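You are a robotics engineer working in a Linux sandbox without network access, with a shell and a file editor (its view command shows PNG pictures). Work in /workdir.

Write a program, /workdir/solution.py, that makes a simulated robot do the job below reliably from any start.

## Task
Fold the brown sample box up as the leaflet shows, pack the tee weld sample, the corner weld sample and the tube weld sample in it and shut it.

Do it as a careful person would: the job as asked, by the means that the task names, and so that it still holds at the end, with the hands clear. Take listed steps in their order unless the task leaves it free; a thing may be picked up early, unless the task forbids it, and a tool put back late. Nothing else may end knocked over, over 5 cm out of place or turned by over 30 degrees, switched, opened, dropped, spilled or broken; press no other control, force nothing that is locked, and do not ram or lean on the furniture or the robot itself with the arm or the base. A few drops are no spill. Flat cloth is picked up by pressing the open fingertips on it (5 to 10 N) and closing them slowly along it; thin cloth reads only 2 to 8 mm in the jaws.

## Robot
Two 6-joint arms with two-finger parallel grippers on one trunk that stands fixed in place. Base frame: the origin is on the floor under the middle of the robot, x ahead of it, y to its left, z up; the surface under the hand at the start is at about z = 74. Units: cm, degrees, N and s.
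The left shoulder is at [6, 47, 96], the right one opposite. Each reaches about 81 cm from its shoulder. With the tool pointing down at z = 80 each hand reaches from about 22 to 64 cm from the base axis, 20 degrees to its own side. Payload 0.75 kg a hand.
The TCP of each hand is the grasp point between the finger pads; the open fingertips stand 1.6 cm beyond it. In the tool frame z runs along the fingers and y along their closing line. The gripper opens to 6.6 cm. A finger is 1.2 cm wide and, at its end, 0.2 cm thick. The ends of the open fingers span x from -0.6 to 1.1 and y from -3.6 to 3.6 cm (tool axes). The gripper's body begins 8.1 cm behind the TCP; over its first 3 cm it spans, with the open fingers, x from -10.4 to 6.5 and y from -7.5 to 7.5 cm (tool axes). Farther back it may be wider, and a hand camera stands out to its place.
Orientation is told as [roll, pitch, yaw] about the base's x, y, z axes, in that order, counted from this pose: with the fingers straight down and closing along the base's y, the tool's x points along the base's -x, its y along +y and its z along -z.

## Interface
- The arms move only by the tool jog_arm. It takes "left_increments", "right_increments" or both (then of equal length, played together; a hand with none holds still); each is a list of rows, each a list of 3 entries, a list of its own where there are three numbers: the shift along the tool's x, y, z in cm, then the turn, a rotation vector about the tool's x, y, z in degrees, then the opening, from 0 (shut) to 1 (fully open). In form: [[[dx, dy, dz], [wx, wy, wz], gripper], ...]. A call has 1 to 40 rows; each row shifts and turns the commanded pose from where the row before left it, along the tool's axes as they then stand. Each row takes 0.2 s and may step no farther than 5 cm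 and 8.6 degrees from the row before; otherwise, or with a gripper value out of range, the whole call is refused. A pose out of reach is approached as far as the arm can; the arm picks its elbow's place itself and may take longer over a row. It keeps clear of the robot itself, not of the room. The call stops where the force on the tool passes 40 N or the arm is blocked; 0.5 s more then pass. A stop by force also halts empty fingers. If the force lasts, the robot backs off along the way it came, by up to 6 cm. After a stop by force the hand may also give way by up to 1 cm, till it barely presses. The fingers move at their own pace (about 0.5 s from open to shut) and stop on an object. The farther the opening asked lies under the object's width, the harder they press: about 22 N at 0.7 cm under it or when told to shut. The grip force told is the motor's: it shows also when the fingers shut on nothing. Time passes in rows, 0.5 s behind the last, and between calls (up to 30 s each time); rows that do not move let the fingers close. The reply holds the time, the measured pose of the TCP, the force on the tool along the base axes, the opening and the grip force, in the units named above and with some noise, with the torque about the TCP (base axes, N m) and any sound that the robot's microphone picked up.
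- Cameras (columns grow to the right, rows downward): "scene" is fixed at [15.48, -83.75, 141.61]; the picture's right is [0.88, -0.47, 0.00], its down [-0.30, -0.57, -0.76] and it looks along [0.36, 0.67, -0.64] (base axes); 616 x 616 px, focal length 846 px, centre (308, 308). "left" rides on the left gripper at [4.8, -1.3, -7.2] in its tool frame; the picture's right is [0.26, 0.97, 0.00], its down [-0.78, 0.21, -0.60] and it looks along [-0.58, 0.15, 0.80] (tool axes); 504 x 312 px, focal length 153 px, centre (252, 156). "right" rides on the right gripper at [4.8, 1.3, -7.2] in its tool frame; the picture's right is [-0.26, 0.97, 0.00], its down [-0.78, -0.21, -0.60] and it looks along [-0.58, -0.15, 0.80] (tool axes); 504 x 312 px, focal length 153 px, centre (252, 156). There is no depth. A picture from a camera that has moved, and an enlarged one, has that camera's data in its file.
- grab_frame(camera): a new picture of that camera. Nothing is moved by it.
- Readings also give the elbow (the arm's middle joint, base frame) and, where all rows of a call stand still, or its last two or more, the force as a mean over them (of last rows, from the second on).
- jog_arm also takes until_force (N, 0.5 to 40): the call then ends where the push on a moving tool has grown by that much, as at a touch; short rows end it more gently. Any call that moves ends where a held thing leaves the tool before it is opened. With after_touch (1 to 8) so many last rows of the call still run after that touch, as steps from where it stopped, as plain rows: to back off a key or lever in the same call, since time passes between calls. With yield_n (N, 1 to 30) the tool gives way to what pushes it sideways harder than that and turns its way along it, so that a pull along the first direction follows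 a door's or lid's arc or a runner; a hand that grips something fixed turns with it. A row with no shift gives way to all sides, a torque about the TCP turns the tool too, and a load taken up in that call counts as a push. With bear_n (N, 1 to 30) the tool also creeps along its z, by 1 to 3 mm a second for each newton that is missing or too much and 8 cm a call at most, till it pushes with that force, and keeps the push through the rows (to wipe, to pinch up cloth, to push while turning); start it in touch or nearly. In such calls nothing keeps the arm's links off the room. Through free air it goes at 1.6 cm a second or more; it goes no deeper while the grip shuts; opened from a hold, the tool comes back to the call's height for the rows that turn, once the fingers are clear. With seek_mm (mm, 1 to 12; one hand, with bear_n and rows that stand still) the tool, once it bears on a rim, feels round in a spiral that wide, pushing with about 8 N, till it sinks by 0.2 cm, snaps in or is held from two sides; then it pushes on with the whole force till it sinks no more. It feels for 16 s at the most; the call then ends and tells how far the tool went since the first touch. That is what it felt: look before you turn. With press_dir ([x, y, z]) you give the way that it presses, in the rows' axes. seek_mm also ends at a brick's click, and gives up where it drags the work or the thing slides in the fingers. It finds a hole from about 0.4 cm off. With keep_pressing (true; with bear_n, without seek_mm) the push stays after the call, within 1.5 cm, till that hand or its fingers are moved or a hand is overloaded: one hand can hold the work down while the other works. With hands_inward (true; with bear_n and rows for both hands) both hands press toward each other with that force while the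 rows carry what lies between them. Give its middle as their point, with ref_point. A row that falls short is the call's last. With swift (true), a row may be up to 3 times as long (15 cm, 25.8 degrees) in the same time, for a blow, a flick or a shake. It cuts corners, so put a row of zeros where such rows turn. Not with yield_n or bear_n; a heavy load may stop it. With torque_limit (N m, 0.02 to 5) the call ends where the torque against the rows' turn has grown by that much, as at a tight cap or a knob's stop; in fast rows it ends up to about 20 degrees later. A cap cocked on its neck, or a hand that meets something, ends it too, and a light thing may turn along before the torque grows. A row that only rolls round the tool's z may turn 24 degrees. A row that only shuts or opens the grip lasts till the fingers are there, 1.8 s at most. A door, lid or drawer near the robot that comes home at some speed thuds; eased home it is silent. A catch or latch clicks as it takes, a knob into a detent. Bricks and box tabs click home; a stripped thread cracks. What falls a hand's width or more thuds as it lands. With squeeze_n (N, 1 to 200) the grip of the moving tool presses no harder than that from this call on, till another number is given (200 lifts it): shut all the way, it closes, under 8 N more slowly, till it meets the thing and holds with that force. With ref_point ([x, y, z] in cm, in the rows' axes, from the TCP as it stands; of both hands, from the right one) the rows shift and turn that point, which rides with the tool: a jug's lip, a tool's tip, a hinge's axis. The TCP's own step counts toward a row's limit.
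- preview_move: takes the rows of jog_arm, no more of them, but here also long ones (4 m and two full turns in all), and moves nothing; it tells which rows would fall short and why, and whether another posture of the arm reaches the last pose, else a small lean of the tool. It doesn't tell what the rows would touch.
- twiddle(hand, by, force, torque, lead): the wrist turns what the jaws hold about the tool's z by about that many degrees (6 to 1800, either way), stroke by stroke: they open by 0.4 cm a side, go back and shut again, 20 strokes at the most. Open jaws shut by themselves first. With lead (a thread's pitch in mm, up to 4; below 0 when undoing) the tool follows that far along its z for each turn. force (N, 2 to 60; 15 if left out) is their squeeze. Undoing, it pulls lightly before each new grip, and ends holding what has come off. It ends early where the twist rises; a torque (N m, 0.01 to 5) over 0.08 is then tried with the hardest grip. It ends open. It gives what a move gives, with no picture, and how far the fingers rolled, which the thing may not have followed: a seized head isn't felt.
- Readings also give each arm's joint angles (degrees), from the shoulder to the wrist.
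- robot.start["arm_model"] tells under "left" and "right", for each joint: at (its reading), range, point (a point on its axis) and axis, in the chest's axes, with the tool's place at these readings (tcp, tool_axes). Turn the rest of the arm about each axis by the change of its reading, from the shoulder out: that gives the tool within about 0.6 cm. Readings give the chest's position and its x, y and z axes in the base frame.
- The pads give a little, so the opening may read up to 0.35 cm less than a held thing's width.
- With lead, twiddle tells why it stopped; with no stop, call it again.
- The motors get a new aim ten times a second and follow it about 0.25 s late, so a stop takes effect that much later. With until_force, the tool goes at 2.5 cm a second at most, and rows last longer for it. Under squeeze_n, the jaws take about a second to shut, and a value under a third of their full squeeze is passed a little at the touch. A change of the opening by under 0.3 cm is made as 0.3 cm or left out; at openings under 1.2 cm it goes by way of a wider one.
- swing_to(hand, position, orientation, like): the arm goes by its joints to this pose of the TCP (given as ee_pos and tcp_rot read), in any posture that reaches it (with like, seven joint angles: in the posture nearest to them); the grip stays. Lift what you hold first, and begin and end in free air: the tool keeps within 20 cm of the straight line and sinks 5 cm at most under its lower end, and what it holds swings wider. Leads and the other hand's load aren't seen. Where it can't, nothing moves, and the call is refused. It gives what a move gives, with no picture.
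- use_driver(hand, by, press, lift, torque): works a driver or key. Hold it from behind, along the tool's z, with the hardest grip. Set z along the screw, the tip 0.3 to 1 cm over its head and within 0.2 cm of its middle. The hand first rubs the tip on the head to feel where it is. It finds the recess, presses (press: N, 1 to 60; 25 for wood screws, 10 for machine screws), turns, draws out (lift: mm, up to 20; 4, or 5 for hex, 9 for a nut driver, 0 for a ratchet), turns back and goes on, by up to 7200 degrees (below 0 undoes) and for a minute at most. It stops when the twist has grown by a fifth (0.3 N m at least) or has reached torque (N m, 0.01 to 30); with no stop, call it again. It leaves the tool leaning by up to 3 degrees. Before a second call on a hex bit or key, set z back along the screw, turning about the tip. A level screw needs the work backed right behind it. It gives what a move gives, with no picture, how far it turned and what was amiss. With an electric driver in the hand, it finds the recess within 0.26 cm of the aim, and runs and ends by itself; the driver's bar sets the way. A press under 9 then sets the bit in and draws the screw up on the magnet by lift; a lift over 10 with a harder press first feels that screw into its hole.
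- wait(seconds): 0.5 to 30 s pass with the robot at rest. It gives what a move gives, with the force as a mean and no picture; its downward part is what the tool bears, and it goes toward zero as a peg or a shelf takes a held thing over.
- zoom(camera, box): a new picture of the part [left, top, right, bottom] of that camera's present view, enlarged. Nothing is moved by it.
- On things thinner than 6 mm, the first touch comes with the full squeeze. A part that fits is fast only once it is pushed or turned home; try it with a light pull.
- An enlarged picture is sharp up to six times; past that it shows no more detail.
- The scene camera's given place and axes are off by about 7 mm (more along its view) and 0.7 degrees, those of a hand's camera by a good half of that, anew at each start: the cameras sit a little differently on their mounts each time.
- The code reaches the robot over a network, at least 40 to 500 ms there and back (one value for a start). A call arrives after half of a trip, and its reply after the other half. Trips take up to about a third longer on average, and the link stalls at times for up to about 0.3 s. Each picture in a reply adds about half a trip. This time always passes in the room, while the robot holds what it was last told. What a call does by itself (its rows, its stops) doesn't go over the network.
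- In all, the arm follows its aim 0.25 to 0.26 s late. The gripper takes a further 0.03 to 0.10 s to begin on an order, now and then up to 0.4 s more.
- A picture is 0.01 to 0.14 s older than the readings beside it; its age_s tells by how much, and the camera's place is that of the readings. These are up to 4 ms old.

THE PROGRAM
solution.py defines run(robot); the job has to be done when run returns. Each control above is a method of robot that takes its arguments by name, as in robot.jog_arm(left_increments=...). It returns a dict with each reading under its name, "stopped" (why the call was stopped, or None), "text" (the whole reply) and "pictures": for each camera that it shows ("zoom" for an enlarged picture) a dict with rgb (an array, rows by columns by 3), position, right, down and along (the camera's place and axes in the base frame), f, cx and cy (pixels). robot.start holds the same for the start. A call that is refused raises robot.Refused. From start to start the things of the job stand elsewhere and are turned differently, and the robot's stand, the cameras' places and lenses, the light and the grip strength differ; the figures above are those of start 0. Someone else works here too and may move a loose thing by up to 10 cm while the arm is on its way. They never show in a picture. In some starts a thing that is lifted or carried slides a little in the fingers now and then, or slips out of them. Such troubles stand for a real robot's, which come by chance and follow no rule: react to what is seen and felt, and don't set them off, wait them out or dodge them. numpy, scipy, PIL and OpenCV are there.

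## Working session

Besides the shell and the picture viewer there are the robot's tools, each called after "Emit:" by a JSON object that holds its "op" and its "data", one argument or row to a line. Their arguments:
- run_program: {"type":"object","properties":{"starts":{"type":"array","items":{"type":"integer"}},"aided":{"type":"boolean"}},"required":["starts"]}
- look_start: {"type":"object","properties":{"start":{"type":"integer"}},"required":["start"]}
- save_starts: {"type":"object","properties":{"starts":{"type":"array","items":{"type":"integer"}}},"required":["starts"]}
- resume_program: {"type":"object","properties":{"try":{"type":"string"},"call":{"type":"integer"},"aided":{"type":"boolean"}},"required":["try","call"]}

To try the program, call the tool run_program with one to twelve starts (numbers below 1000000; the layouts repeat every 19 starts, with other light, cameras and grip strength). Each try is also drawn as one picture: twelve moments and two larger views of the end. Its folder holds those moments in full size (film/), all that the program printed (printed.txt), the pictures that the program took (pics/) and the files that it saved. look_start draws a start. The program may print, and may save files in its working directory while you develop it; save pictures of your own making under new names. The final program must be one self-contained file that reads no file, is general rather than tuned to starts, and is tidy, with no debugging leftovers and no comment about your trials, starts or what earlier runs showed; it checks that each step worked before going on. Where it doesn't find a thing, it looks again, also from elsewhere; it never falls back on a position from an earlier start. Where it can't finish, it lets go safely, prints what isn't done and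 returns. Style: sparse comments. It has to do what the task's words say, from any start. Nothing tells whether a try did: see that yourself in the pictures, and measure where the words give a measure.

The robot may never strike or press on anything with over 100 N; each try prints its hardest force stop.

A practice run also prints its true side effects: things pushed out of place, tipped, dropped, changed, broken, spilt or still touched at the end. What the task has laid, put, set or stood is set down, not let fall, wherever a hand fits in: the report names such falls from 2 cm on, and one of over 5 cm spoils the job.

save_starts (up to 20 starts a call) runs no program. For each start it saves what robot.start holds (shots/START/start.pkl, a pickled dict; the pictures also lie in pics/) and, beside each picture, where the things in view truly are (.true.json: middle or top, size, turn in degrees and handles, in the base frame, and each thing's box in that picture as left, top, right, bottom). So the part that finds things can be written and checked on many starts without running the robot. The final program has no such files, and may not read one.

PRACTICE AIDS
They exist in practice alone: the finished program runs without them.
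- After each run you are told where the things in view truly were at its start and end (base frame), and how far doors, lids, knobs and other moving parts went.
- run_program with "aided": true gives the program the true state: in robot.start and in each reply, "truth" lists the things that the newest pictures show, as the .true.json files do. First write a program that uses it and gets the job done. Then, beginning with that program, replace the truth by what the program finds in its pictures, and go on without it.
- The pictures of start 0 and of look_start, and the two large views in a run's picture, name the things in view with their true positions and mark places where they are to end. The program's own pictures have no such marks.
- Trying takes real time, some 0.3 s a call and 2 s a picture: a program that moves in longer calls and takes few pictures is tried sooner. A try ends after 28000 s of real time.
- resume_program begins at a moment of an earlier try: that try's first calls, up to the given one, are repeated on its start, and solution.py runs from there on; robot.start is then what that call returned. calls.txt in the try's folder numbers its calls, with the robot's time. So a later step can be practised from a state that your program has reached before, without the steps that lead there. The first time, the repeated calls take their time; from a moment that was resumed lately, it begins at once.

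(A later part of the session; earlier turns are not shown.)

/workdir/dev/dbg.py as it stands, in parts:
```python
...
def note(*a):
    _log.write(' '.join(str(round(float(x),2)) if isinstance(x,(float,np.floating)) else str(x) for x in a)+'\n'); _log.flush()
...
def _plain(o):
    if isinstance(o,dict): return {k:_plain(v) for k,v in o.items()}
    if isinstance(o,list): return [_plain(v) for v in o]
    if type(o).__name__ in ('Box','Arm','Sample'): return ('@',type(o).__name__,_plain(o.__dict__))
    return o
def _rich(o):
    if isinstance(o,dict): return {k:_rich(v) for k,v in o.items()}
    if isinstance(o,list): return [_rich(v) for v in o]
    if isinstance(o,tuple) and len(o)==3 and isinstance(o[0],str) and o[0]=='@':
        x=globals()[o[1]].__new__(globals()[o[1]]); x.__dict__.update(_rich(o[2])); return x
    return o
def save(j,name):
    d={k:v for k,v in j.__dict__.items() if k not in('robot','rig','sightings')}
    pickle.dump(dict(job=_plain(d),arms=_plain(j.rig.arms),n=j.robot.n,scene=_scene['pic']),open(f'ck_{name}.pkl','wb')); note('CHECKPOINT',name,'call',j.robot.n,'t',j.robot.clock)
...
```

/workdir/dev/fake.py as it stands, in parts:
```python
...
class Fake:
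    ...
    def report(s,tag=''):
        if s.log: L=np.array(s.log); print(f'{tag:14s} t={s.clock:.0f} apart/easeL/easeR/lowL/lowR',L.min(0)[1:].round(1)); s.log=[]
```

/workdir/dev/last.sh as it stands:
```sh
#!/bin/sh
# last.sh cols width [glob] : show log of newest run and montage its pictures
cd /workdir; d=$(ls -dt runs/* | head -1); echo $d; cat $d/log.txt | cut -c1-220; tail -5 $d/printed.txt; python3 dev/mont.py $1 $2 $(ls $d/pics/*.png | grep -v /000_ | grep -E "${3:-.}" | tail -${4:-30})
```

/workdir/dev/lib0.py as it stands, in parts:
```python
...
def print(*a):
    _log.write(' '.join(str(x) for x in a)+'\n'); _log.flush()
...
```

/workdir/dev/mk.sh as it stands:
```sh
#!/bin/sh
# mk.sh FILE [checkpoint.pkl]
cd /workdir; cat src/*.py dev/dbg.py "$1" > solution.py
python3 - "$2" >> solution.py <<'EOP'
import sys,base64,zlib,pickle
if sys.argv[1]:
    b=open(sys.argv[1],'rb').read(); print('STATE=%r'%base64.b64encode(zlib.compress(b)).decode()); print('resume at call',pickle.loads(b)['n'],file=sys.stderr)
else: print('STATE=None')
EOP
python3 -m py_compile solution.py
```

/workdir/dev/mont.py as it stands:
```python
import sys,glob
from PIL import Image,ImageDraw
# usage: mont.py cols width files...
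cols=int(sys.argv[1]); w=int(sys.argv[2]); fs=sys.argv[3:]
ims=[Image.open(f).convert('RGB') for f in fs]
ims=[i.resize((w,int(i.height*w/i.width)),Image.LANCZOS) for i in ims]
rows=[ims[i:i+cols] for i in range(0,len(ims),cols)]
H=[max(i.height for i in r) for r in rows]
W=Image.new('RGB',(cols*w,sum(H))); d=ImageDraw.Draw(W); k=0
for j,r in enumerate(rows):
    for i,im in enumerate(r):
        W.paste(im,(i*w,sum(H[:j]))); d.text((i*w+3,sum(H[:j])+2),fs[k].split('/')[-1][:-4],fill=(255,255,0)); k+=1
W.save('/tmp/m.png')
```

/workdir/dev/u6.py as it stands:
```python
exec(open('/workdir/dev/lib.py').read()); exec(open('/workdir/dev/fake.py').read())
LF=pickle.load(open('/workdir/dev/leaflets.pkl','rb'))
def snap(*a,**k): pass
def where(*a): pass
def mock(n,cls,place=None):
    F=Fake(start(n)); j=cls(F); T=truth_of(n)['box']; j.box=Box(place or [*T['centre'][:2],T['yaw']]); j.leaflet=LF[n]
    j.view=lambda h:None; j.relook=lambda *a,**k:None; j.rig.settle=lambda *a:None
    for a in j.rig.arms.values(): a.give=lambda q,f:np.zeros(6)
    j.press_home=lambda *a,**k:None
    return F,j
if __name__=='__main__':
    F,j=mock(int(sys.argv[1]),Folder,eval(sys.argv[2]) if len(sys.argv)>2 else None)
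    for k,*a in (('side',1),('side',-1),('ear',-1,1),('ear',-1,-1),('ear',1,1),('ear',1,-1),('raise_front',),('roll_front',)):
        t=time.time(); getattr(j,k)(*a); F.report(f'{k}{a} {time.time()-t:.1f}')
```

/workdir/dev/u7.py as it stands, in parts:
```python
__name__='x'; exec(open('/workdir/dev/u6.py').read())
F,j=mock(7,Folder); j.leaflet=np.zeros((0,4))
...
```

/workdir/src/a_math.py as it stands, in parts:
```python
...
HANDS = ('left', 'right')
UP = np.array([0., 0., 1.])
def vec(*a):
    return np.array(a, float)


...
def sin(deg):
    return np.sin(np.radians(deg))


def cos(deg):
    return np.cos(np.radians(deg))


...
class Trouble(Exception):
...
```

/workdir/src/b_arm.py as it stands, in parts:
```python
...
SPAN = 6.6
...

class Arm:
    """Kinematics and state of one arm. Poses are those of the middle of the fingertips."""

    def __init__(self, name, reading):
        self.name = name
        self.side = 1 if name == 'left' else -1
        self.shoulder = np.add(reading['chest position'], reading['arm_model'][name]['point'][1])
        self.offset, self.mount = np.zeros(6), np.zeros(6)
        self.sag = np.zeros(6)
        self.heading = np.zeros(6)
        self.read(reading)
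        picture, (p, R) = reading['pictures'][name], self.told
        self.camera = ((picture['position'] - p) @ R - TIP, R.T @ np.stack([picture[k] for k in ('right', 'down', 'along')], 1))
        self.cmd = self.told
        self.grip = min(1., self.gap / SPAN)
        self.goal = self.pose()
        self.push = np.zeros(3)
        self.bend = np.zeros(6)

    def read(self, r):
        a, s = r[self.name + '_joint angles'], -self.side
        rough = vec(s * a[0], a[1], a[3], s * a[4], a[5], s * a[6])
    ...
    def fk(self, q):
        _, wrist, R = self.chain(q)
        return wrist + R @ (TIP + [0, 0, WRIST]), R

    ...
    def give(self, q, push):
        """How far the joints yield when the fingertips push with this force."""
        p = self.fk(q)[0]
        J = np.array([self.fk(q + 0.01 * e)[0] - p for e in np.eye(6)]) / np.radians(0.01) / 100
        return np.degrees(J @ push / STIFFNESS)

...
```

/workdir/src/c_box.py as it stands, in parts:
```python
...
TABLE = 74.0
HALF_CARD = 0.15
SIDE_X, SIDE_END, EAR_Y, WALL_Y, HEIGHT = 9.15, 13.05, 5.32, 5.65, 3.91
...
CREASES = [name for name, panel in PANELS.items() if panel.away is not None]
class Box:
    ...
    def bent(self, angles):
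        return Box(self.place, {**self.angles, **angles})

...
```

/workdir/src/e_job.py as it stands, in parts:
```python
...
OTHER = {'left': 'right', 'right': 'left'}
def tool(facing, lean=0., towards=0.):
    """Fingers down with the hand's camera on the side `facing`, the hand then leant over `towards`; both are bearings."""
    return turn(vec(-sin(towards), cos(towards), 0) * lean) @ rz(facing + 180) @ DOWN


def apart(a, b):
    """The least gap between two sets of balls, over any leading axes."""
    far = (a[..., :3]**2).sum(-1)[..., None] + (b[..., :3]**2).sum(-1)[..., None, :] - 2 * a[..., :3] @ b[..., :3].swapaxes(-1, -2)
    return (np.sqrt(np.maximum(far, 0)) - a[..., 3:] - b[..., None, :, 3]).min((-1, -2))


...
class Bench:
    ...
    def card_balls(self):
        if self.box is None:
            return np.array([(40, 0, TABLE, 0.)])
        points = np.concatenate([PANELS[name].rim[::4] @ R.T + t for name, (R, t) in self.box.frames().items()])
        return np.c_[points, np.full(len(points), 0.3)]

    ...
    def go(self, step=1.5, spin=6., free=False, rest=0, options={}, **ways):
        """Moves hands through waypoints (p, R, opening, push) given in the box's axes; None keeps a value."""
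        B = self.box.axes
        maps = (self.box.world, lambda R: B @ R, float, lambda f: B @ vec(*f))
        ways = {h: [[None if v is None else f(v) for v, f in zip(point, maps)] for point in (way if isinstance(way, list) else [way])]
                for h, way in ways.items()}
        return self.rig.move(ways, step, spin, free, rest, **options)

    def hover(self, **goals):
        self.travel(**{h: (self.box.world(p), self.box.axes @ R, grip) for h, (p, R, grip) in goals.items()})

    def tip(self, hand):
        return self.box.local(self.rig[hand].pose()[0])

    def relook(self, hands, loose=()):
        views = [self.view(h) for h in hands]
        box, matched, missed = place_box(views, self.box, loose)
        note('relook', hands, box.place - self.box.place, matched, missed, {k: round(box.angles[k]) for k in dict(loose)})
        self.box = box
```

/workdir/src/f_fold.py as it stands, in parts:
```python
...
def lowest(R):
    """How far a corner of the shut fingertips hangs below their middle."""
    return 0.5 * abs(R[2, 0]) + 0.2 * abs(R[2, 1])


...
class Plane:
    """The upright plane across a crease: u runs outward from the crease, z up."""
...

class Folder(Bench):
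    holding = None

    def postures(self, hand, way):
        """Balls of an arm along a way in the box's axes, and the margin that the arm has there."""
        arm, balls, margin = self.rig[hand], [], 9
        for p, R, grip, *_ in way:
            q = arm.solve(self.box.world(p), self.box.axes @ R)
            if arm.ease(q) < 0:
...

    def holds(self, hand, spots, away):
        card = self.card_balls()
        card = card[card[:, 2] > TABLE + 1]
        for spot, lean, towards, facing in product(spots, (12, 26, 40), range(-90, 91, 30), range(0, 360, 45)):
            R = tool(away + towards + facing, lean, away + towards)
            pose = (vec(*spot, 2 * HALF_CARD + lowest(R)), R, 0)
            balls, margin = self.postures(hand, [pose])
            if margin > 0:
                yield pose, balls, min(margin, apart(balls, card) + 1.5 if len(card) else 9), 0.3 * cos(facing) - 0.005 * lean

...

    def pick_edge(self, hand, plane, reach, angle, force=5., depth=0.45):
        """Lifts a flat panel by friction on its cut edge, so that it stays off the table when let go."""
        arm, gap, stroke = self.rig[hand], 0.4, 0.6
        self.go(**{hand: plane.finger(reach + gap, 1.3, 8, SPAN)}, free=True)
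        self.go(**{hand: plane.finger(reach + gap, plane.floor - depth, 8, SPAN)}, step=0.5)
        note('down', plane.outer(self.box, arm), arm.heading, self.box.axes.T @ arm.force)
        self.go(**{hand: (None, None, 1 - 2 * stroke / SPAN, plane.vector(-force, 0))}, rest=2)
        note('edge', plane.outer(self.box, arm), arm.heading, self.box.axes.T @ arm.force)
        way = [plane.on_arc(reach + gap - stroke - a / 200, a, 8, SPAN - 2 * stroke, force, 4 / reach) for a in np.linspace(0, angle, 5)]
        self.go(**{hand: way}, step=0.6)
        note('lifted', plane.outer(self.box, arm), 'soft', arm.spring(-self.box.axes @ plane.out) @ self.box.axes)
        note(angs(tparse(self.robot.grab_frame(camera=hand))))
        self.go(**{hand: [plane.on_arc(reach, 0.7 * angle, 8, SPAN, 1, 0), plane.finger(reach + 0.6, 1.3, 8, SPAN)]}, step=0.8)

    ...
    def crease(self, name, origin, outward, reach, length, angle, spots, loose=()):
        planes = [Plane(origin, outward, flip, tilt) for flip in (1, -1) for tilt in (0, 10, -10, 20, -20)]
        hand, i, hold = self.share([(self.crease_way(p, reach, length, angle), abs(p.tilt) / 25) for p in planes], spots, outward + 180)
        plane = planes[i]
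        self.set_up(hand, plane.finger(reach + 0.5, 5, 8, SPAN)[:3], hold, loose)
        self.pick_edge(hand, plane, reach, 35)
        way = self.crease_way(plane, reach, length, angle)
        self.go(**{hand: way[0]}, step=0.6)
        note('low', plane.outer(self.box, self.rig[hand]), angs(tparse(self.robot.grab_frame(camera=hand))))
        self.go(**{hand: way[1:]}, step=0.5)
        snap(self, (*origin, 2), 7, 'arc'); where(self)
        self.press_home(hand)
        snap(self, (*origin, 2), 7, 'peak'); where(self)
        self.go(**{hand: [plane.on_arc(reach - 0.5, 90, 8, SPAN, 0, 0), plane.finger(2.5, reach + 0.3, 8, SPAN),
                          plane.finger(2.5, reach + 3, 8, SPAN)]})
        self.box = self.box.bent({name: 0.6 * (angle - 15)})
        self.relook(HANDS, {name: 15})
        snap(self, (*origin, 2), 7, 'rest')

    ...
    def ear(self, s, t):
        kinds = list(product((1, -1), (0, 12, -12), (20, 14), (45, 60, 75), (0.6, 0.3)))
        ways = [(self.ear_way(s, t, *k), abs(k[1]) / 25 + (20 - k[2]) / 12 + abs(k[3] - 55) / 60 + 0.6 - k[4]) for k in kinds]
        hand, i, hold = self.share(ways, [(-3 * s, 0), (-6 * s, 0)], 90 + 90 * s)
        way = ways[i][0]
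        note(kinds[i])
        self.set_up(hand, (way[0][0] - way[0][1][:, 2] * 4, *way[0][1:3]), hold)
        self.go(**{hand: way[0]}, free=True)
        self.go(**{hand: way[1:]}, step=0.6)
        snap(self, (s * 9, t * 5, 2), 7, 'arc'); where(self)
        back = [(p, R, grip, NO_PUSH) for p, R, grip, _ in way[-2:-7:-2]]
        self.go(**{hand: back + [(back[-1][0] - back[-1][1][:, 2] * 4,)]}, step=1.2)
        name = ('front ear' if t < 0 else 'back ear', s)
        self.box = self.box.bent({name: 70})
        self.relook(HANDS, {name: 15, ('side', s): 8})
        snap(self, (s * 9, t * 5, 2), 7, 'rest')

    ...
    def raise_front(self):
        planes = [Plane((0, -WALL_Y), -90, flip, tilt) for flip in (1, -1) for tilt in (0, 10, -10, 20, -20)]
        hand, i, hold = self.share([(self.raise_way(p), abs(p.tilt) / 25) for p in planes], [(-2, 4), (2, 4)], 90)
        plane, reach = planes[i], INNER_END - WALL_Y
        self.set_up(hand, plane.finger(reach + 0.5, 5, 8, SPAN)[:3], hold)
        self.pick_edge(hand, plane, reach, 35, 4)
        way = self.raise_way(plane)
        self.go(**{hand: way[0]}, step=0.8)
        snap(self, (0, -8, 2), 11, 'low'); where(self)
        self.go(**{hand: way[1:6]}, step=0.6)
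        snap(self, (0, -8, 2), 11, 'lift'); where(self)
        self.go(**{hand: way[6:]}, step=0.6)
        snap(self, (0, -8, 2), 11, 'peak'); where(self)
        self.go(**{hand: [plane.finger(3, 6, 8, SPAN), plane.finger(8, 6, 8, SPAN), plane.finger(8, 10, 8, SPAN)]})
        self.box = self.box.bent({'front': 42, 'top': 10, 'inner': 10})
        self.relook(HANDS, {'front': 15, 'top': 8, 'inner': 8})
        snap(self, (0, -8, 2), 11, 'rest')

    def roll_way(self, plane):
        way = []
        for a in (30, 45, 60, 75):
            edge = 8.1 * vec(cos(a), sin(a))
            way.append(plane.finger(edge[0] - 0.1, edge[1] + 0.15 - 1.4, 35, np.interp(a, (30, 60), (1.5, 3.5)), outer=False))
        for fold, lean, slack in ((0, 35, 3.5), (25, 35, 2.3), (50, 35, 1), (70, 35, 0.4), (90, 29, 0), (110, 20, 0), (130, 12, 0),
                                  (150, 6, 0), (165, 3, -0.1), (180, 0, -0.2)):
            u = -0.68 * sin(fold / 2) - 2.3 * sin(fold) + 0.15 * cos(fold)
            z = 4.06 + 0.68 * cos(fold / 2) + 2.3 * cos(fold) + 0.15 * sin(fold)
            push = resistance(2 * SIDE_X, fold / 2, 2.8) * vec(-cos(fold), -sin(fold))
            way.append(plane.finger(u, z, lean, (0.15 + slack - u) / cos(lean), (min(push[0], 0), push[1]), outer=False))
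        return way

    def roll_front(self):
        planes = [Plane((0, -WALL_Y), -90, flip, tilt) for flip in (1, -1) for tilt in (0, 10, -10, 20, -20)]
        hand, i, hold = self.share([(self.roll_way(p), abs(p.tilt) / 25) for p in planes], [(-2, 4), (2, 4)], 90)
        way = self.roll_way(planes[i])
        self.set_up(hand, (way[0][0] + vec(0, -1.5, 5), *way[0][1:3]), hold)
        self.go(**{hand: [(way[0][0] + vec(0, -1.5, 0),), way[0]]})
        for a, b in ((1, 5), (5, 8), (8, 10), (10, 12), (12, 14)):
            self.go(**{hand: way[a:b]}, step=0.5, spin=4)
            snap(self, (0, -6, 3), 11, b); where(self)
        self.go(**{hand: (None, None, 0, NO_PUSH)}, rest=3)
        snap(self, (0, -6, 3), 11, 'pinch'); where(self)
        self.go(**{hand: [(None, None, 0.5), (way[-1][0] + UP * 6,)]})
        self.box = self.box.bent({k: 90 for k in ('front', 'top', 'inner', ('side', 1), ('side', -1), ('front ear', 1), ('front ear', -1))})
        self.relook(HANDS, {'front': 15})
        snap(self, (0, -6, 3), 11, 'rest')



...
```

Emit:
{"op": "resume_program", "data": {
  "try": "035_start8",
  "call": 137,
  "aided": true
}}

```text
start 8: the program ran to its end; ended at 279 s after 69 calls; force stops 0; side effects: lab box is still touched; picture: runs/037_start8/film.png
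truly, at the start (base frame, cm): brown sample box middle [36.2, -3.8, 74.1], turned -35.0 degrees; tee weld sample middle [39.6, 24.8, 75.0], turned -35.0 degrees; brown sample box inside top [36.3, -3.6, 74.3], turned -35.0 degrees; corner weld sample middle [23.7, 20.0, 75.0], turned 99.0 degrees; tube weld sample middle [62.7, -18.0, 75.0], turned 59.0 degrees; brown sample box right front ear middle [40.7, -16.5, 74.1], turned to -0.0 degrees (shut 90.0, open 0.0); brown sample box right side middle [45.2, -10.2, 74.1], turned to 0.0 degrees (shut 90.0, open 0.0); brown sample box wall top middle [30.4, -11.8, 74.1], turned to -0.0 degrees (shut 90.0, open 0.0); brown sample box front wall middle [31.7, -10.0, 74.1], turned to -0.0 degrees (shut 90.0, open 0.0); brown sample box inner wall middle [29.1, -13.7, 74.1], turned to -0.0 degrees (shut 90.0, open 0.0); brown sample box right back ear middle [49.6, -4.0, 74.1], turned to 0.0 degrees (shut 90.0, open 0.0); brown sample box left lid wing middle [36.6, 14.3, 74.1], turned to 0.0 degrees (shut 90.0, open 0.0); brown sample box left back ear middle [31.5, 8.8, 74.1], turned to 0.0 degrees (shut 90.0, open 0.0); brown sample box back wall middle [40.6, 2.5, 74.1], turned to -0.0 degrees (shut 90.0, open 0.0); brown sample box left front ear middle [22.6, -3.7, 74.1], turned to -0.0 degrees (shut 90.0, open 0.0); brown sample box left side middle [27.1, 2.7, 74.1], turned to 0.0 degrees (shut 90.0, open 0.0)
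truly, at the end (base frame, cm): brown sample box middle [41.3, 0.6, 74.1], turned -32.0 degrees; tee weld sample middle [39.6, 25.3, 75.0], turned -31.0 degrees; brown sample box inside top [41.4, 0.7, 74.3], turned -32.0 degrees; corner weld sample middle [23.7, 20.0, 75.0], turned 99.0 degrees; tube weld sample middle [62.7, -18.0, 75.0], turned 59.0 degrees; brown sample box back wall middle [45.3, 7.1, 74.1], turned to 0.3 degrees (shut 90.0, open 0.0); brown sample box inner wall middle [34.9, -9.8, 74.3], turned to -0.3 degrees (shut 90.0, open 0.0); brown sample box left back ear middle [37.7, 9.9, 76.8], turned to 70.4 degrees (shut 90.0, open 0.0); brown sample box wall top middle [36.1, -7.9, 74.3], turned to -0.7 degrees (shut 90.0, open 0.0); brown sample box front wall middle [37.3, -5.9, 74.2], turned to 1.4 degrees (shut 90.0, open 0.0); brown sample box right back ear middle [50.9, 1.7, 76.6], turned to 73.3 degrees (shut 90.0, open 0.0); brown sample box left side middle [32.8, 5.8, 75.9], turned to 66.2 degrees (shut 90.0, open 0.0); brown sample box right front ear middle [44.4, -8.8, 76.6], turned to 65.3 degrees (shut 90.0, open 0.0); brown sample box lid middle [49.0, 13.1, 74.2], turned to -0.2 degrees (shut 90.0, open 0.0); brown sample box left front ear middle [31.6, -0.4, 76.9], turned to 76.2 degrees (shut 90.0, open 0.0); brown sample box right side middle [49.5, -4.5, 76.0], turned to 74.1 degrees (shut 90.0, open 0.0)
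truly, parts that move: brown sample box right front ear turns from 90 (shut) to 0 (open) degrees: -0 at the start, -0 to 65.3 on the way, 65.3 at the end; brown sample box right side turns from 90 (shut) to 0 (open) degrees: 0 at the start, 0 to 74.2 on the way, 74.1 at the end; brown sample box wall top turns from 90 (shut) to 0 (open) degrees: -0 at the start, -0.7 to 11.4 on the way, -0.7 at the end; brown sample box front wall turns from 90 (shut) to 0 (open) degrees: -0 at the start, -0.1 to 17.6 on the way, 1.4 at the end; brown sample box inner wall turns from 90 (shut) to 0 (open) degrees: -0 at the start, -0.3 to 9.9 on the way, -0.3 at the end; brown sample box right back ear turns from 90 (shut) to 0 (open) degrees: 0 at the start, 0 to 73.3 on the way, 73.3 at the end; brown sample box left lid wing turns from 90 (shut) to 0 (open) degrees: 0 at the start, 0 to 0 on the way, 0 at the end; brown sample box left back ear turns from 90 (shut) to 0 (open) degrees: 0 at the start, 0 to 70.5 on the way, 70.4 at the end
```

```bash
cd /workdir && dev/last.sh 3 400 zoom
```

```text
runs/037_start8
share right 6 margin 2.42 hold [-2.    4.    0.62] [0.   0.64 0.77] [-0.71  0.54 -0.45]
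relook ('left', 'right') [-0.12 -0.05  0.14] 89 10 {}
-- 4 10 0 0.45
down [8.56 0.04] [-0.15  1.   -1.   -1.   -1.    1.  ] [  0.11 -12.04   9.6 ]
edge [7.91 0.04] [ 0.95  1.   -1.   -1.   -1.    1.  ] [  0.01 -19.11  10.3 ]
lifted [7.78 1.24] soft [-0.04  0.22  0.1 ]
ls=66 rs=74 lfe=76 rfe=65 lbe=70 rbe=73 fw=6 wt=3 iw=2 box=[41.1, 0.0, 74.1] yaw -32.0 tilt 0
relook ('left', 'right') [ 0.06  0.12 -0.04] 74 15 {}
-- 3 10 0 0.45
down [8.42 0.03] [-0.7  1.  -1.  -1.  -1.   1. ] [ -1.14 -12.49   8.7 ]
edge [7.94 0.01] [ 1.  1.  1. -1. -1.  1.] [-0.24 -7.4  10.4 ]
lifted [7.81 1.17] soft [-0.04  0.22  0.1 ]
ls=66 rs=74 lfe=76 rfe=65 lbe=70 rbe=73 fw=6 wt=3 iw=2 box=[41.1, 0.1, 74.1] yaw -32.0 tilt 0
relook ('left', 'right') [-0.01  0.11  0.11] 75 15 {}
-- 4 0 0 0.45
down [ 8.4  -0.07] [-1.    1.    0.87  1.   -1.   -1.  ] [-0.22 -1.33  9.  ]
edge [ 7.93 -0.06] [ 1.  1.  1.  1. -1.  1.] [ 1.84 -2.14 12.9 ]
lifted [7.84 0.96] soft [-0.05  0.22  0.1 ]
ls=66 rs=74 lfe=76 rfe=65 lbe=70 rbe=73 fw=6 wt=3 iw=2 box=[41.1, 0.2, 74.1] yaw -32.0 tilt 0
relook ('left', 'right') [ 0.06  0.04 -0.09] 64 17 {}
-- 2 0 0 0.3
down [ 8.58 -0.05] [ 1.    1.    0.95  1.   -1.    0.2 ] [-0.09 -2.08  8.1 ]
edge [ 8.02 -0.05] [ 1.  1.  1. -1. -1.  1.] [ 1.26 -6.79  8.3 ]
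lifted [7.84 1.17] soft [-0.05  0.22  0.1 ]
ls=66 rs=74 lfe=76 rfe=65 lbe=70 rbe=73 fw=7 wt=3 iw=3 box=[41.1, 0.2, 74.1] yaw -32.0 tilt 0
relook ('left', 'right') [-0.02  0.08  0.04] 67 11 {}
-- 5 0 2 0.6
down [ 8.43 -0.04] [ 1.    1.    0.8   0.17 -1.   -0.5 ] [ 0.21 -4.97 10.6 ]
edge [ 8.1  -0.03] [ 1.  1.  1.  1. -1.  1.] [ 2.13 -6.48 16.4 ]
lifted [7.72 0.97] soft [-0.07  0.23  0.1 ]
ls=66 rs=74 lfe=76 rfe=65 lbe=70 rbe=73 fw=5 wt=3 iw=2 box=[41.2, 0.4, 74.1] yaw -32.0 tilt 0
relook ('left', 'right') [0.09 0.14 0.44] 62 16 {}
-- 4 20 0 0.45
down [8.54 0.12] [ 0.31  1.   -1.   -1.   -1.    1.  ] [ -0.76 -13.24   8.7 ]
edge [7.91 0.14] [ 1.  1. -1. -1. -1.  1.] [ -0.42 -17.16   8.  ]
lifted [7.81 1.27] soft [-0.03  0.23  0.11]
ls=66 rs=74 lfe=76 rfe=65 lbe=70 rbe=73 fw=6 wt=4 iw=3 box=[41.3, 0.5, 74.1] yaw -32.0 tilt 0
relook ('left', 'right') [ 0.01  0.12 -0.06] 80 16 {}
-- 4 10 0 0.45
down [8.52 0.04] [-1.    1.    0.78 -1.   -1.    1.  ] [-0.74 -3.89  9.5 ]
edge [8.1  0.02] [ 1.  1.  1. -1. -1.  1.] [-0.63 -9.5  13.9 ]
lifted [6.92 3.74] soft [-0.04  0.21  0.1 ]
ls=66 rs=74 lfe=76 rfe=65 lbe=70 rbe=73 fw=18 wt=11 iw=10 box=[41.3, 0.6, 74.1] yaw -32.0 tilt 0
relook ('left', 'right') [ 0.12 -0.01  0.17] 78 16 {}
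SNAP 206 t=278.6  ls=66 rs=74 lfe=76 rfe=65 lbe=70 rbe=73 fw=1 wt=-1 box=[41.3, 0.6, 74.1] yaw -32.0 tilt 0
```

```bash
cd /workdir && sed -i 's/self.pick_edge(hand, plane, reach, 35, 4)/self.pick_edge(hand, plane, reach, 48, 4)/' src/f_fold.py && cat > dev/f3.py <<'E'
@guard
def run(j):
    j.raise_front(); save(j,'raised')
    j.roll_front(); save(j,'rolled')
E
dev/mk.sh dev/f3.py runs/035_start8/ck_slid.pkl
```

```text
resume at call 137
```

Emit:
{"op": "resume_program", "data": {
  "try": "035_start8",
  "call": 137,
  "aided": true
}}

```text
start 8: the program ran to its end; ended at 258 s after 40 calls; force stops 0; side effects: lab box is still touched; lab box inner is still touched; picture: runs/038_start8/film.png
truly, at the start (base frame, cm): brown sample box middle [36.2, -3.8, 74.1], turned -35.0 degrees; tee weld sample middle [39.6, 24.8, 75.0], turned -35.0 degrees; brown sample box inside top [36.3, -3.6, 74.3], turned -35.0 degrees; corner weld sample middle [23.7, 20.0, 75.0], turned 99.0 degrees; tube weld sample middle [62.7, -18.0, 75.0], turned 59.0 degrees; brown sample box right front ear middle [40.7, -16.5, 74.1], turned to -0.0 degrees (shut 90.0, open 0.0); brown sample box right side middle [45.2, -10.2, 74.1], turned to 0.0 degrees (shut 90.0, open 0.0); brown sample box wall top middle [30.4, -11.8, 74.1], turned to -0.0 degrees (shut 90.0, open 0.0); brown sample box front wall middle [31.7, -10.0, 74.1], turned to -0.0 degrees (shut 90.0, open 0.0); brown sample box inner wall middle [29.1, -13.7, 74.1], turned to -0.0 degrees (shut 90.0, open 0.0); brown sample box right back ear middle [49.6, -4.0, 74.1], turned to 0.0 degrees (shut 90.0, open 0.0); brown sample box left lid wing middle [36.6, 14.3, 74.1], turned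 to 0.0 degrees (shut 90.0, open 0.0); brown sample box left back ear middle [31.5, 8.8, 74.1], turned to 0.0 degrees (shut 90.0, open 0.0); brown sample box back wall middle [40.6, 2.5, 74.1], turned to -0.0 degrees (shut 90.0, open 0.0); brown sample box left front ear middle [22.6, -3.7, 74.1], turned to -0.0 degrees (shut 90.0, open 0.0); brown sample box left side middle [27.1, 2.7, 74.1], turned to 0.0 degrees (shut 90.0, open 0.0)
truly, at the end (base frame, cm): brown sample box middle [41.3, 0.6, 74.1], turned -32.0 degrees; tee weld sample middle [39.6, 25.3, 75.0], turned -32.0 degrees; brown sample box inside top [41.3, 0.7, 74.3], turned -32.0 degrees; tube weld sample middle [62.7, -18.0, 75.0], turned 59.0 degrees; brown sample box inner wall middle [39.0, -3.1, 80.2], turned to 1.9 degrees (shut 90.0, open 0.0); brown sample box back wall middle [45.3, 7.1, 74.1], turned to 0.4 degrees (shut 90.0, open 0.0); brown sample box wall top middle [38.3, -4.2, 78.3], turned to 36.0 degrees (shut 90.0, open 0.0); brown sample box front wall middle [38.2, -4.3, 76.1], turned to 87.7 degrees (shut 90.0, open 0.0); brown sample box left back ear middle [37.3, 10.2, 76.9], turned to 70.4 degrees (shut 90.0, open 0.0); brown sample box right front ear middle [45.5, -7.9, 77.0], turned to 97.6 degrees (shut 90.0, open 0.0); brown sample box right back ear middle [51.4, 1.3, 76.9], turned to 73.3 degrees (shut 90.0, open 0.0); brown sample box lid middle [49.0, 13.1, 74.2], turned to -0.3 degrees (shut 90.0, open 0.0); brown sample box left side middle [32.6, 6.0, 75.8], turned to 56.7 degrees (shut 90.0, open 0.0); brown sample box left front ear middle [31.7, 0.7, 77.1], turned to 98.1 degrees (shut 90.0, open 0.0); brown sample box right side middle [49.9, -4.7, 75.8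], turned to 59.6 degrees (shut 90.0, open 0.0); brown sample box right lid wing middle [57.7, 8.0, 74.2], turned to -0.0 degrees (shut 90.0, open 0.0)
truly, parts that move: brown sample box right front ear turns from 90 (shut) to 0 (open) degrees: -0 at the start, -0 to 149 on the way, 97.6 at the end; brown sample box right side turns from 90 (shut) to 0 (open) degrees: 0 at the start, 0 to 74.2 on the way, 59.6 at the end; brown sample box wall top turns from 90 (shut) to 0 (open) degrees: -0 at the start, -0.1 to 64.3 on the way, 36 at the end; brown sample box front wall turns from 90 (shut) to 0 (open) degrees: -0 at the start, -0 to 110.7 on the way, 87.7 at the end; brown sample box inner wall turns from 90 (shut) to 0 (open) degrees: -0 at the start, -0 to 11.6 on the way, 1.9 at the end; brown sample box right back ear turns from 90 (shut) to 0 (open) degrees: 0 at the start, 0 to 73.3 on the way, 73.3 at the end; brown sample box left lid wing turns from 90 (shut) to 0 (open) degrees: 0 at the start, 0 to 0 on the way, 0 at the end; brown sample box left back ear turns from 90 (shut) to 0 (open) degrees: 0 at the start, 0 to 70.5 on the way, 70.4 at the end
```

```bash
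cd /workdir && dev/last.sh 4 380 zoom
```

```text
runs/038_start8
share right 6 margin 2.42 hold [-2.    4.    0.62] [0.   0.64 0.77] [-0.71  0.54 -0.45]
relook ('left', 'right') [-0.12 -0.05  0.2 ] 92 9 {}
down [8.66 0.02] [ 0.4   1.    0.37 -1.   -1.    1.  ] [-0.33 -8.4  10.3 ]
edge [7.79 0.07] [ 1.  1. -1. -1. -1.  1.] [  0.61 -15.63   9.8 ]
lifted [5.41 5.48] soft [-0.04  0.2   0.09]
ls=66 rs=74 lfe=76 rfe=65 lbe=70 rbe=73 fw=34 wt=11 iw=10 box=[41.1, 0.2, 74.1] yaw -32.0 tilt 0
SNAP 150 t=226.8 low ls=66 rs=74 lfe=76 rfe=65 lbe=70 rbe=73 fw=10 box=[41.1, 0.3, 74.1] yaw -32.0 tilt 0
   l [-1.9   4.72  0.33] want [-2.    4.    0.62] F [ 8.89 -6.66 26.5 ] g 0.0 r [ -0.04 -11.14   0.61] want [ -0.   -11.04   0.66] F [ -0.04 -10.71   3.1 ] g 6.59
SNAP 152 t=230.2 lift ls=66 rs=74 lfe=76 rfe=65 lbe=70 rbe=73 fw=26 wt=8 iw=7 box=[41.1, 0.3, 74.1] yaw -32.0 tilt 0
   l [-1.92  4.78  0.29] want [-2.    4.    0.62] F [ 7.95 -6.31 27.6 ] g 0.0 r [ 0.02 -8.59  4.43] want [-0.   -8.03  4.83] F [  0.02 -20.64   4.7 ] g 6.59
SNAP 154 t=233.9 peak ls=64 rs=66 lfe=96 rfe=97 lbe=70 rbe=73 fw=93 wt=5 iw=5 box=[41.2, 0.4, 74.1] yaw -32.0 tilt 0
   l [-1.93  4.85  0.29] want [-2.    4.    0.62] F [ 6.95 -6.6  26.6 ] g 0.0 r [ 0.02 -1.23  6.53] want [-0.   -1.38  6.36] F [  0.83 -18.93   3.6 ] g 6.59
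relook ('left', 'right') [0.37 0.11 1.22] 85 23 {'front': 39, 'top': 10, 'inner': 11}
SNAP 158 t=236.7 rest ls=64 rs=66 lfe=77 rfe=66 lbe=70 rbe=73 fw=45 wt=1 iw=2 box=[41.2, 0.4, 74.1] yaw -32.0 tilt 0
CHECKPOINT raised call 158 t 236.7
share right 7 margin 1.84 hold [-2.    4.    0.62] [0.   0.64 0.77] [-0.71  0.54 -0.45]
relook ['right'] [-0.01  0.51 -1.2 ] 123 1 {}
SNAP 163 t=245.3 5 ls=63 rs=65 lfe=88 rfe=88 lbe=70 rbe=73 fw=87 wt=3 iw=2 box=[41.2, 0.4, 74.1] yaw -32.0 tilt 0
   l [-1.92  4.19  0.29] want [-1.97  3.29  0.62] F [ 5.02 -5.45 27.3 ] g 0.0 r [ 0.07 -7.81  5.59] want [-0.   -7.55  5.81] F [ -1.12 -11.63   1.7 ] g 4.27
SNAP 165 t=247.8 8 ls=61 rs=63 lfe=143 rfe=148 lbe=70 rbe=73 fw=109 wt=13 iw=10 box=[41.2, 0.4, 74.1] yaw -32.0 tilt 0
   l [-1.93  4.21  0.29] want [-1.97  3.29  0.62] F [ 4.11 -5.32 27.5 ] g 0.0 r [ 0.08 -4.44  4.81] want [ 0.   -4.67  4.48] F [-0.47 -9.67  9.9 ] g 3.67
SNAP 167 t=249.7 10 ls=58 rs=59 lfe=144 rfe=147 lbe=70 rbe=73 fw=111 wt=41 iw=12 box=[41.2, 0.5, 74.1] yaw -32.0 tilt 0
   l [-1.93  4.21  0.3 ] want [-1.97  3.29  0.62] F [ 4.67 -5.09 27.4 ] g 0.0 r [ 0.13 -3.65  4.11] want [ 0.   -4.34  3.27] F [ 0.12 -6.33  9.6 ] g 3.21
SNAP 169 t=251.3 12 ls=58 rs=58 lfe=149 rfe=149 lbe=70 rbe=73 fw=109 wt=57 iw=10 box=[41.2, 0.5, 74.1] yaw -32.0 tilt 0
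   l [-1.93  4.22  0.29] want [-1.97  3.29  0.62] F [ 4.64 -5.22 26.2 ] g 0.0 r [ 0.1  -3.36  4.02] want [ 0.   -4.76  2.21] F [ -2.38 -10.77  14.8 ] g 2.24
SNAP 171 t=252.5 14 ls=57 rs=59 lfe=138 rfe=139 lbe=70 rbe=73 fw=105 wt=55 iw=5 box=[41.2, 0.5, 74.1] yaw -32.0 tilt 0
   l [-1.91  4.41  0.29] want [-1.97  3.29  0.62] F [-3.05 -3.96 27.2 ] g 0.0 r [ 0.16 -3.88  4.35] want [-0.   -5.21  1.76] F [ -3.13 -23.71  20.2 ] g 0.81
SNAP 173 t=254.1 pinch ls=57 rs=60 lfe=137 rfe=138 lbe=70 rbe=73 fw=100 wt=64 iw=4 box=[41.2, 0.6, 74.1] yaw -32.0 tilt 0
   l [-1.91  4.45  0.29] want [-1.97  3.29  0.62] F [-2.42 -3.09 27.5 ] g 0.0 r [ 0.18 -3.83  4.36] want [-0.   -5.21  1.76] F [-0.46 -8.01 21.2 ] g 0.0
relook ('left', 'right') [0.09 0.97 0.03] 103 48 {'front': 76}
SNAP 177 t=257.3 rest ls=57 rs=60 lfe=98 rfe=98 lbe=70 rbe=73 fw=88 wt=36 iw=2 box=[41.3, 0.6, 74.1] yaw -32.0 tilt 0
CHECKPOINT rolled call 177 t 257.3
```

View /tmp/m.png

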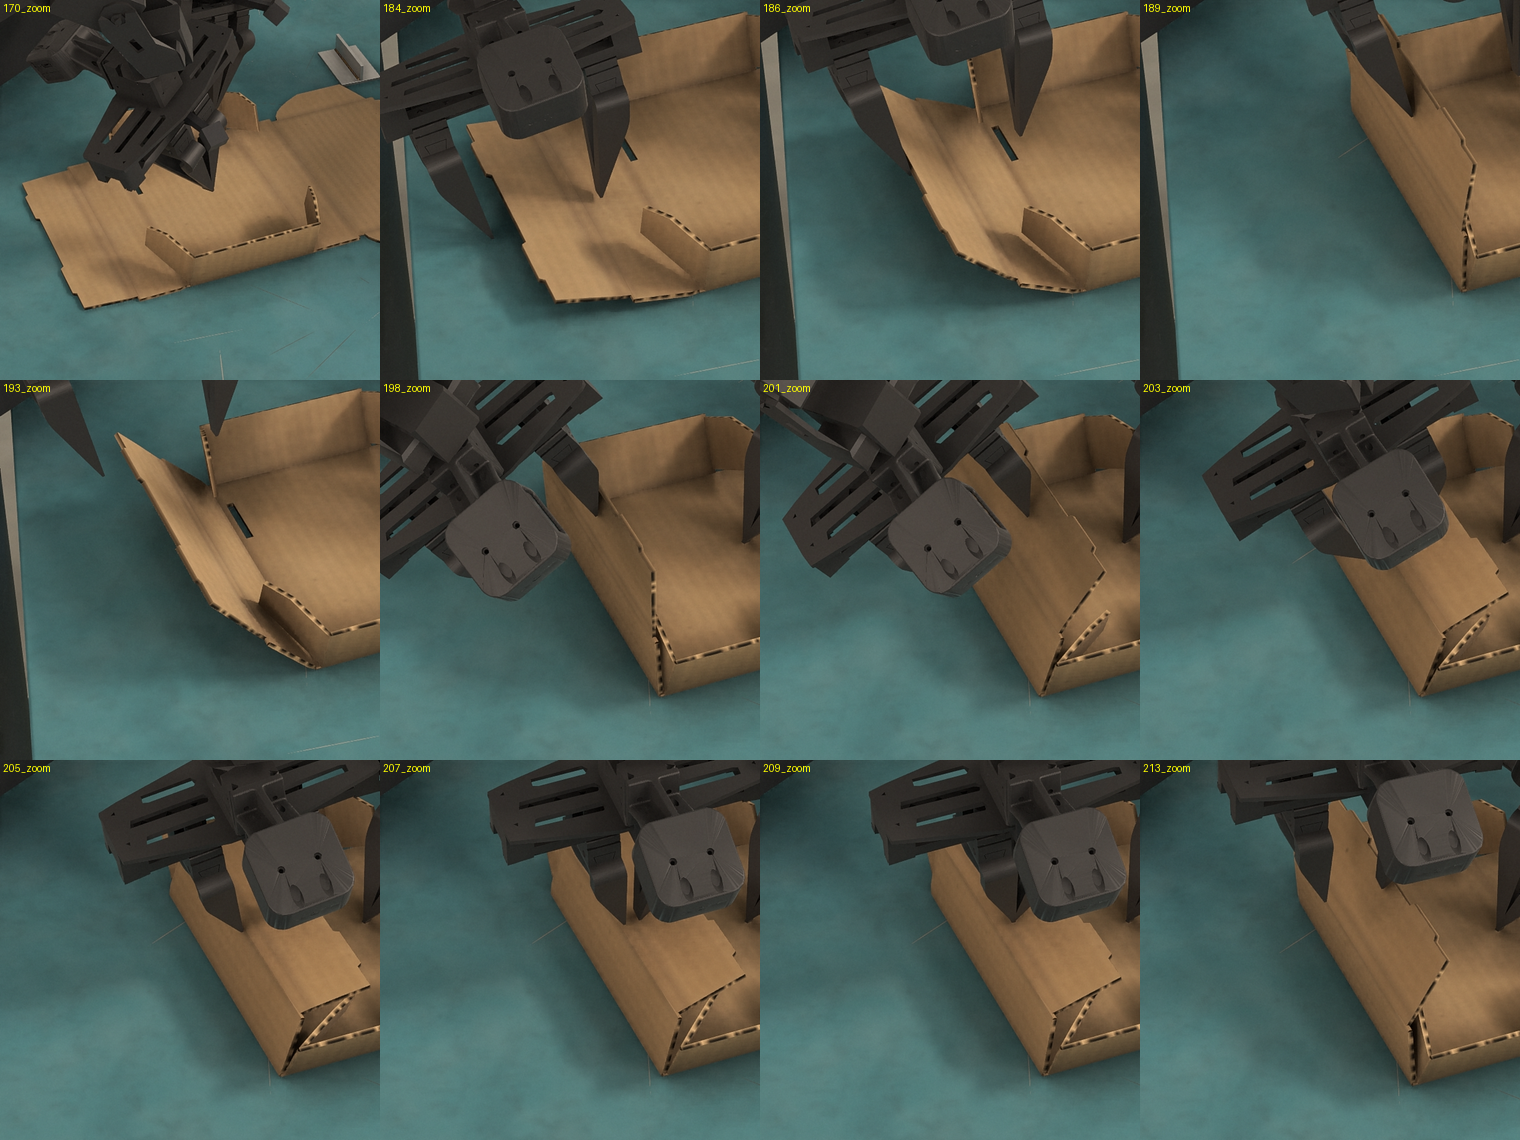

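```bash
cd /workdir
python3 - <<'E'
s=open('src/b_arm.py').read()
s=s.replace('''        p = self.fk(q)[0]
        J = np.array([self.fk(q + 0.01 * e)[0] - p for e in np.eye(6)]) / np.radians(0.01) / 100
''','''        tips = np.array([p + R[:, 1] * self.finger * self.grip * SPAN / 2 for p, R in map(self.fk, q + 0.01 * np.eye(7, 6))])
        J = (tips[:6] - tips[6]) / np.radians(0.01) / 100
''').replace('''        self.bend = np.zeros(6)

    def read''','''        self.bend = np.zeros(6)
        self.finger = 0

    def read''').replace('''class Arm:
    """Kinematics and state of one arm. Poses are those of the middle of the fingertips."""
''','''class Arm:
    """Kinematics and state of one arm. Poses are those of the middle of the fingertips."""
    finger = 0
''')
open('src/b_arm.py','w').write(s)
s=open('src/f_fold.py').read()
a=s.index("    def holds(self"); b=s.index("    def pick_edge")
s=s[:a]+'''    def tip_holds(self, spots, away):
        """Ways for the shut fingers to press the card on the table, with how much each is liked."""
        for spot, lean, towards, facing in product(spots, (12, 26, 40), range(-90, 91, 30), range(0, 360, 45)):
            R = tool(away + towards + facing, lean, away + towards)
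            p = vec(*spot, 2 * HALF_CARD + lowest(R))
            yield Hold(p, R), 0.3 * cos(facing) - 0.005 * lean

    def side_holds(self, sides, ys, tilts):
        """Ways for one finger to press the base on the table while the other keeps a side upright."""
        for s, y, flip, tilt in product(sides, ys, (1, -1), tilts):
            plane = Plane((s * SIDE_X, y), 90 - 90 * s, flip, s * tilt)
            yield Hold(*plane.finger(-4.2, 2 * HALF_CARD + plane.floor, -3, SPAN, outer=False)[:2], plane.out, 2.3), -0.005 * abs(tilt)

    def share(self, ways, holds, hands=HANDS):
        """Chooses the working hand, the best of its ways, and how the other hand is to hold the card down."""
        best, holds, card = (0,), list(holds), self.card_balls()
        card = card[card[:, 2] > TABLE + 1]
        for hand in hands:
            tried = [(i, *self.postures(hand, way[::max(1, len(way) // 6)] + way[-1:])) for i, (way, _) in enumerate(ways)]
            tried = sorted((t for t in tried if t[2] > 0), key=lambda t: ways[t[0]][1] - min(t[2], 3))[:12]
            for hold, bonus in holds if tried else ():
                balls, room = self.postures(OTHER[hand], hold.way[2:])
                if room > 0 and len(card):
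                    room = min(room, apart(balls[balls[:, 2] > TABLE + 5 * (hold.finger != 0)], card) + 1.5)
                if self.holding and self.holding[0] != hand and self.holding[1].like(hold):
                    hold, bonus = self.holding[1], 1.
                for key, swept, margin in tried if room > 0 else ():
                    least = min(margin, room, apart(swept, balls), 3)
                    if least > 0:
                        best = max(best, (least + bonus - ways[key][1] + 0.1 * min(margin, 6) + 9, hand, key, hold, least), key=lambda b: b[0])
        if len(best) == 1:
            raise Trouble('the hands cannot both get at the box')
        p, R = best[3].way[2][:2]
        note('share', best[1], best[2], 'margin', best[4], 'hold', p, -R[:, 2], R[:, 0])
        return best[1:4]

    def let_go(self):
        if self.holding:
            hand, hold = self.holding
            shift = self.tip(hand) - hold.way[-1][0]
            self.go(**{hand: [(p + shift * [1, 1, 0], *rest) for p, *rest in hold.way[-2::-1]]})
            self.holding, self.rig[hand].finger = None, 0

    def set_up(self, hand, start, hold, loose=()):
        """Brings the worker to its start and the other hand down on the card, after a fresh look."""
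        other = OTHER[hand]
        if self.holding and self.holding[1] is hold:
            try:
                self.hover(**{hand: start})
                return self.relook([hand], loose)
            except Trouble:
                pass
        self.let_go()
        self.hover(**{hand: start, other: hold.way[0][:3]})
        self.relook(HANDS, loose)
        self.go(**{other: hold.way[1]}, free=True)
        self.rig[other].finger = hold.finger
        self.go(**{other: hold.way[2:]}, step=0.5)
        self.holding = (other, hold)

'''+s[b:]
s=s.replace('''class Folder(Bench):''','''class Hold:
    """The waypoints by which a hand comes to press on the card; with a stroke, the open jaws then close by that much from outside."""

    def __init__(self, p, R, outside=None, stroke=0., force=18.):
        grip, none, down = float(stroke > 0), np.zeros(3), -force * UP
        self.finger = -np.sign(R[:, 1] @ outside) if stroke else 0
        self.way = [(p + UP * (5 + grip), R, grip, none), (p + UP, R, grip, none), (p, R, grip, none), (p, R, grip, down)]
        if stroke:
            self.way += [(p + R[:, 1] * self.finger * stroke * t / 2, R, 1 - stroke * t / SPAN, down) for t in (0.5, 1)]

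    def like(self, other):
        return all(np.allclose(a, b) for a, b in zip(self.way[-1], other.way[-1]))


class Folder(Bench):''')
s=s.replace("for p in planes], spots, outward + 180)","for p in planes], self.tip_holds(spots, outward + 180))")
s=s.replace("[(-3 * s, 0), (-6 * s, 0)], 90 + 90 * s)","self.tip_holds([(-3 * s, 0), (-6 * s, 0)], 90 + 90 * s))")
s=s.replace("[(-2, 4), (2, 4)], 90)","self.side_holds((1, -1), (1,), (-40, -30, -20, -10, 0, 10, 20, 30, 40)))")
a=s.index("    def roll_way"); b=s.index("    def roll_front")
s=s[:a]+'''    def roll_way(self, plane):
        way = []
        for a in (30, 45, 60, 75):
            edge = 8.1 * vec(cos(a), sin(a))
            way.append(plane.finger(edge[0] - 0.1, edge[1] + 0.15 - 1.4, 35, np.interp(a, (30, 60), (1.5, 3.5)), outer=False))
        for fold, lean, slack in ((0, 35, 3.5), (25, 35, 2.3), (50, 35, 1), (70, 35, 0.4), (90, 29, 0), (110, 20, 0), (130, 12, 0),
                                  (150, 6, 0), (165, 3, -0.1), (180, 0, -0.2)):
            top = min(fold, 90)
            u = -0.68 * sin(top) - 2.3 * sin(fold) + 0.15 * cos(fold)
            z = 4.06 + 0.68 * cos(top) + 2.3 * cos(fold) + 0.15 * sin(fold)
            push = 3 * vec(-cos(fold), -sin(fold))
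            way.append(plane.finger(u, z, lean, (0.15 + slack - u) / cos(lean), (min(push[0], -1.5), push[1]), outer=False))
        return way

'''+s[b:]
open('src/f_fold.py','w').write(s)
s=open('dev/dbg.py').read()
s=s.replace("('Box','Arm','Sample')","('Box','Arm','Sample','Hold')").replace("    if isinstance(o,list): return [_plain(v) for v in o]\n","    if isinstance(o,list): return [_plain(v) for v in o]\n    if isinstance(o,tuple): return tuple(_plain(v) for v in o)\n")
s=s.replace("x.__dict__.update(_rich(o[2])); return x\n","x.__dict__.update(_rich(o[2])); return x\n    if isinstance(o,tuple): return tuple(_rich(v) for v in o)\n")
open('dev/dbg.py','w').write(s)
E
cat > /tmp/t.py <<'E'
exec(open('/workdir/dev/u6.py').read().split("if __name__")[0])
def angs(*a): return ''
def tparse(*a): return ''
F,j=mock(8,Folder,[41.1,-0.2,-32])
j.box=j.box.bent({k:70 for k in CREASES if k[0] in('side','front ear','back ear')})
for k in ('raise_front','roll_front'):
    t=time.time(); getattr(j,k)(); F.report(f'{k} {time.time()-t:.1f}')
print(j.holding[1].way[-1], j.holding[1].finger)
E
python3 /tmp/t.py
```

```text
share right 5 margin 0.7156206909739362 hold [-8.25  1.    0.83] [0.05 0.5  0.86] [ 0.03 -0.87  0.5 ]
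down [ 8.2 -0.3] [ 1.    1.   -0.85  1.   -1.   -0.12] [0.08 0.05 0.4 ]
edge [7.83 0.45] [-1.   -1.    1.   -0.5  -0.16  1.  ] [0.08 0.05 0.4 ]
lifted [4.9  5.94] soft [0. 0. 0.]

raise_front 0.4 t=27 apart/easeL/easeR/lowL/lowR [ 0.7 20.4 20.7  4.6  7.5]
share right 7 margin 1.1642454212030644 hold [-8.25  1.    0.83] [0.05 0.5  0.86] [ 0.03 -0.87  0.5 ]
roll_front 0.2 t=45 apart/easeL/easeR/lowL/lowR [ 2.3 20.4  6.4  4.6  5.5]
(array([-7.1 ,  1.  ,  0.77]), array([[ 0.03, -1.  , -0.05],
       [-0.87,  0.  , -0.5 ],
       [ 0.5 ,  0.05, -0.86]]), 0.6515151515151516, array([ -0.,  -0., -18.])) -1.0
```

```bash
cd /workdir && sed -i 's/planes = \[Plane((0, -WALL_Y), -90, flip, tilt) for flip in (1, -1) for tilt in (0, 10, -10, 20, -20)\]/planes = [Plane((x, -WALL_Y), -90, flip, tilt) for x in (-2, 2) for flip in (1, -1) for tilt in (0, 10, -10, 20, -20)]/' src/f_fold.py && python3 /tmp/t.py | grep -v -E "^(down|edge|lifted|$)"; dev/mk.sh dev/f3.py runs/035_start8/ck_slid.pkl
```

```text
share right 10 margin 1.1642454212030644 hold [-8.25  1.    0.83] [0.05 0.5  0.86] [ 0.03 -0.87  0.5 ]
raise_front 0.5 t=28 apart/easeL/easeR/lowL/lowR [ 1.3 20.4 20.5  4.6  7.5]
share right 17 margin 1.1642454212030644 hold [-8.25  1.    0.83] [0.05 0.5  0.86] [ 0.03 -0.87  0.5 ]
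roll_front 0.3 t=47 apart/easeL/easeR/lowL/lowR [ 3.3 20.4  8.1  4.6  5.5]
(array([-7.1 ,  1.  ,  0.77]), array([[ 0.03, -1.  , -0.05],
       [-0.87,  0.  , -0.5 ],
       [ 0.5 ,  0.05, -0.86]]), 0.6515151515151516, array([ -0.,  -0., -18.])) -1.0resume at call 137
```

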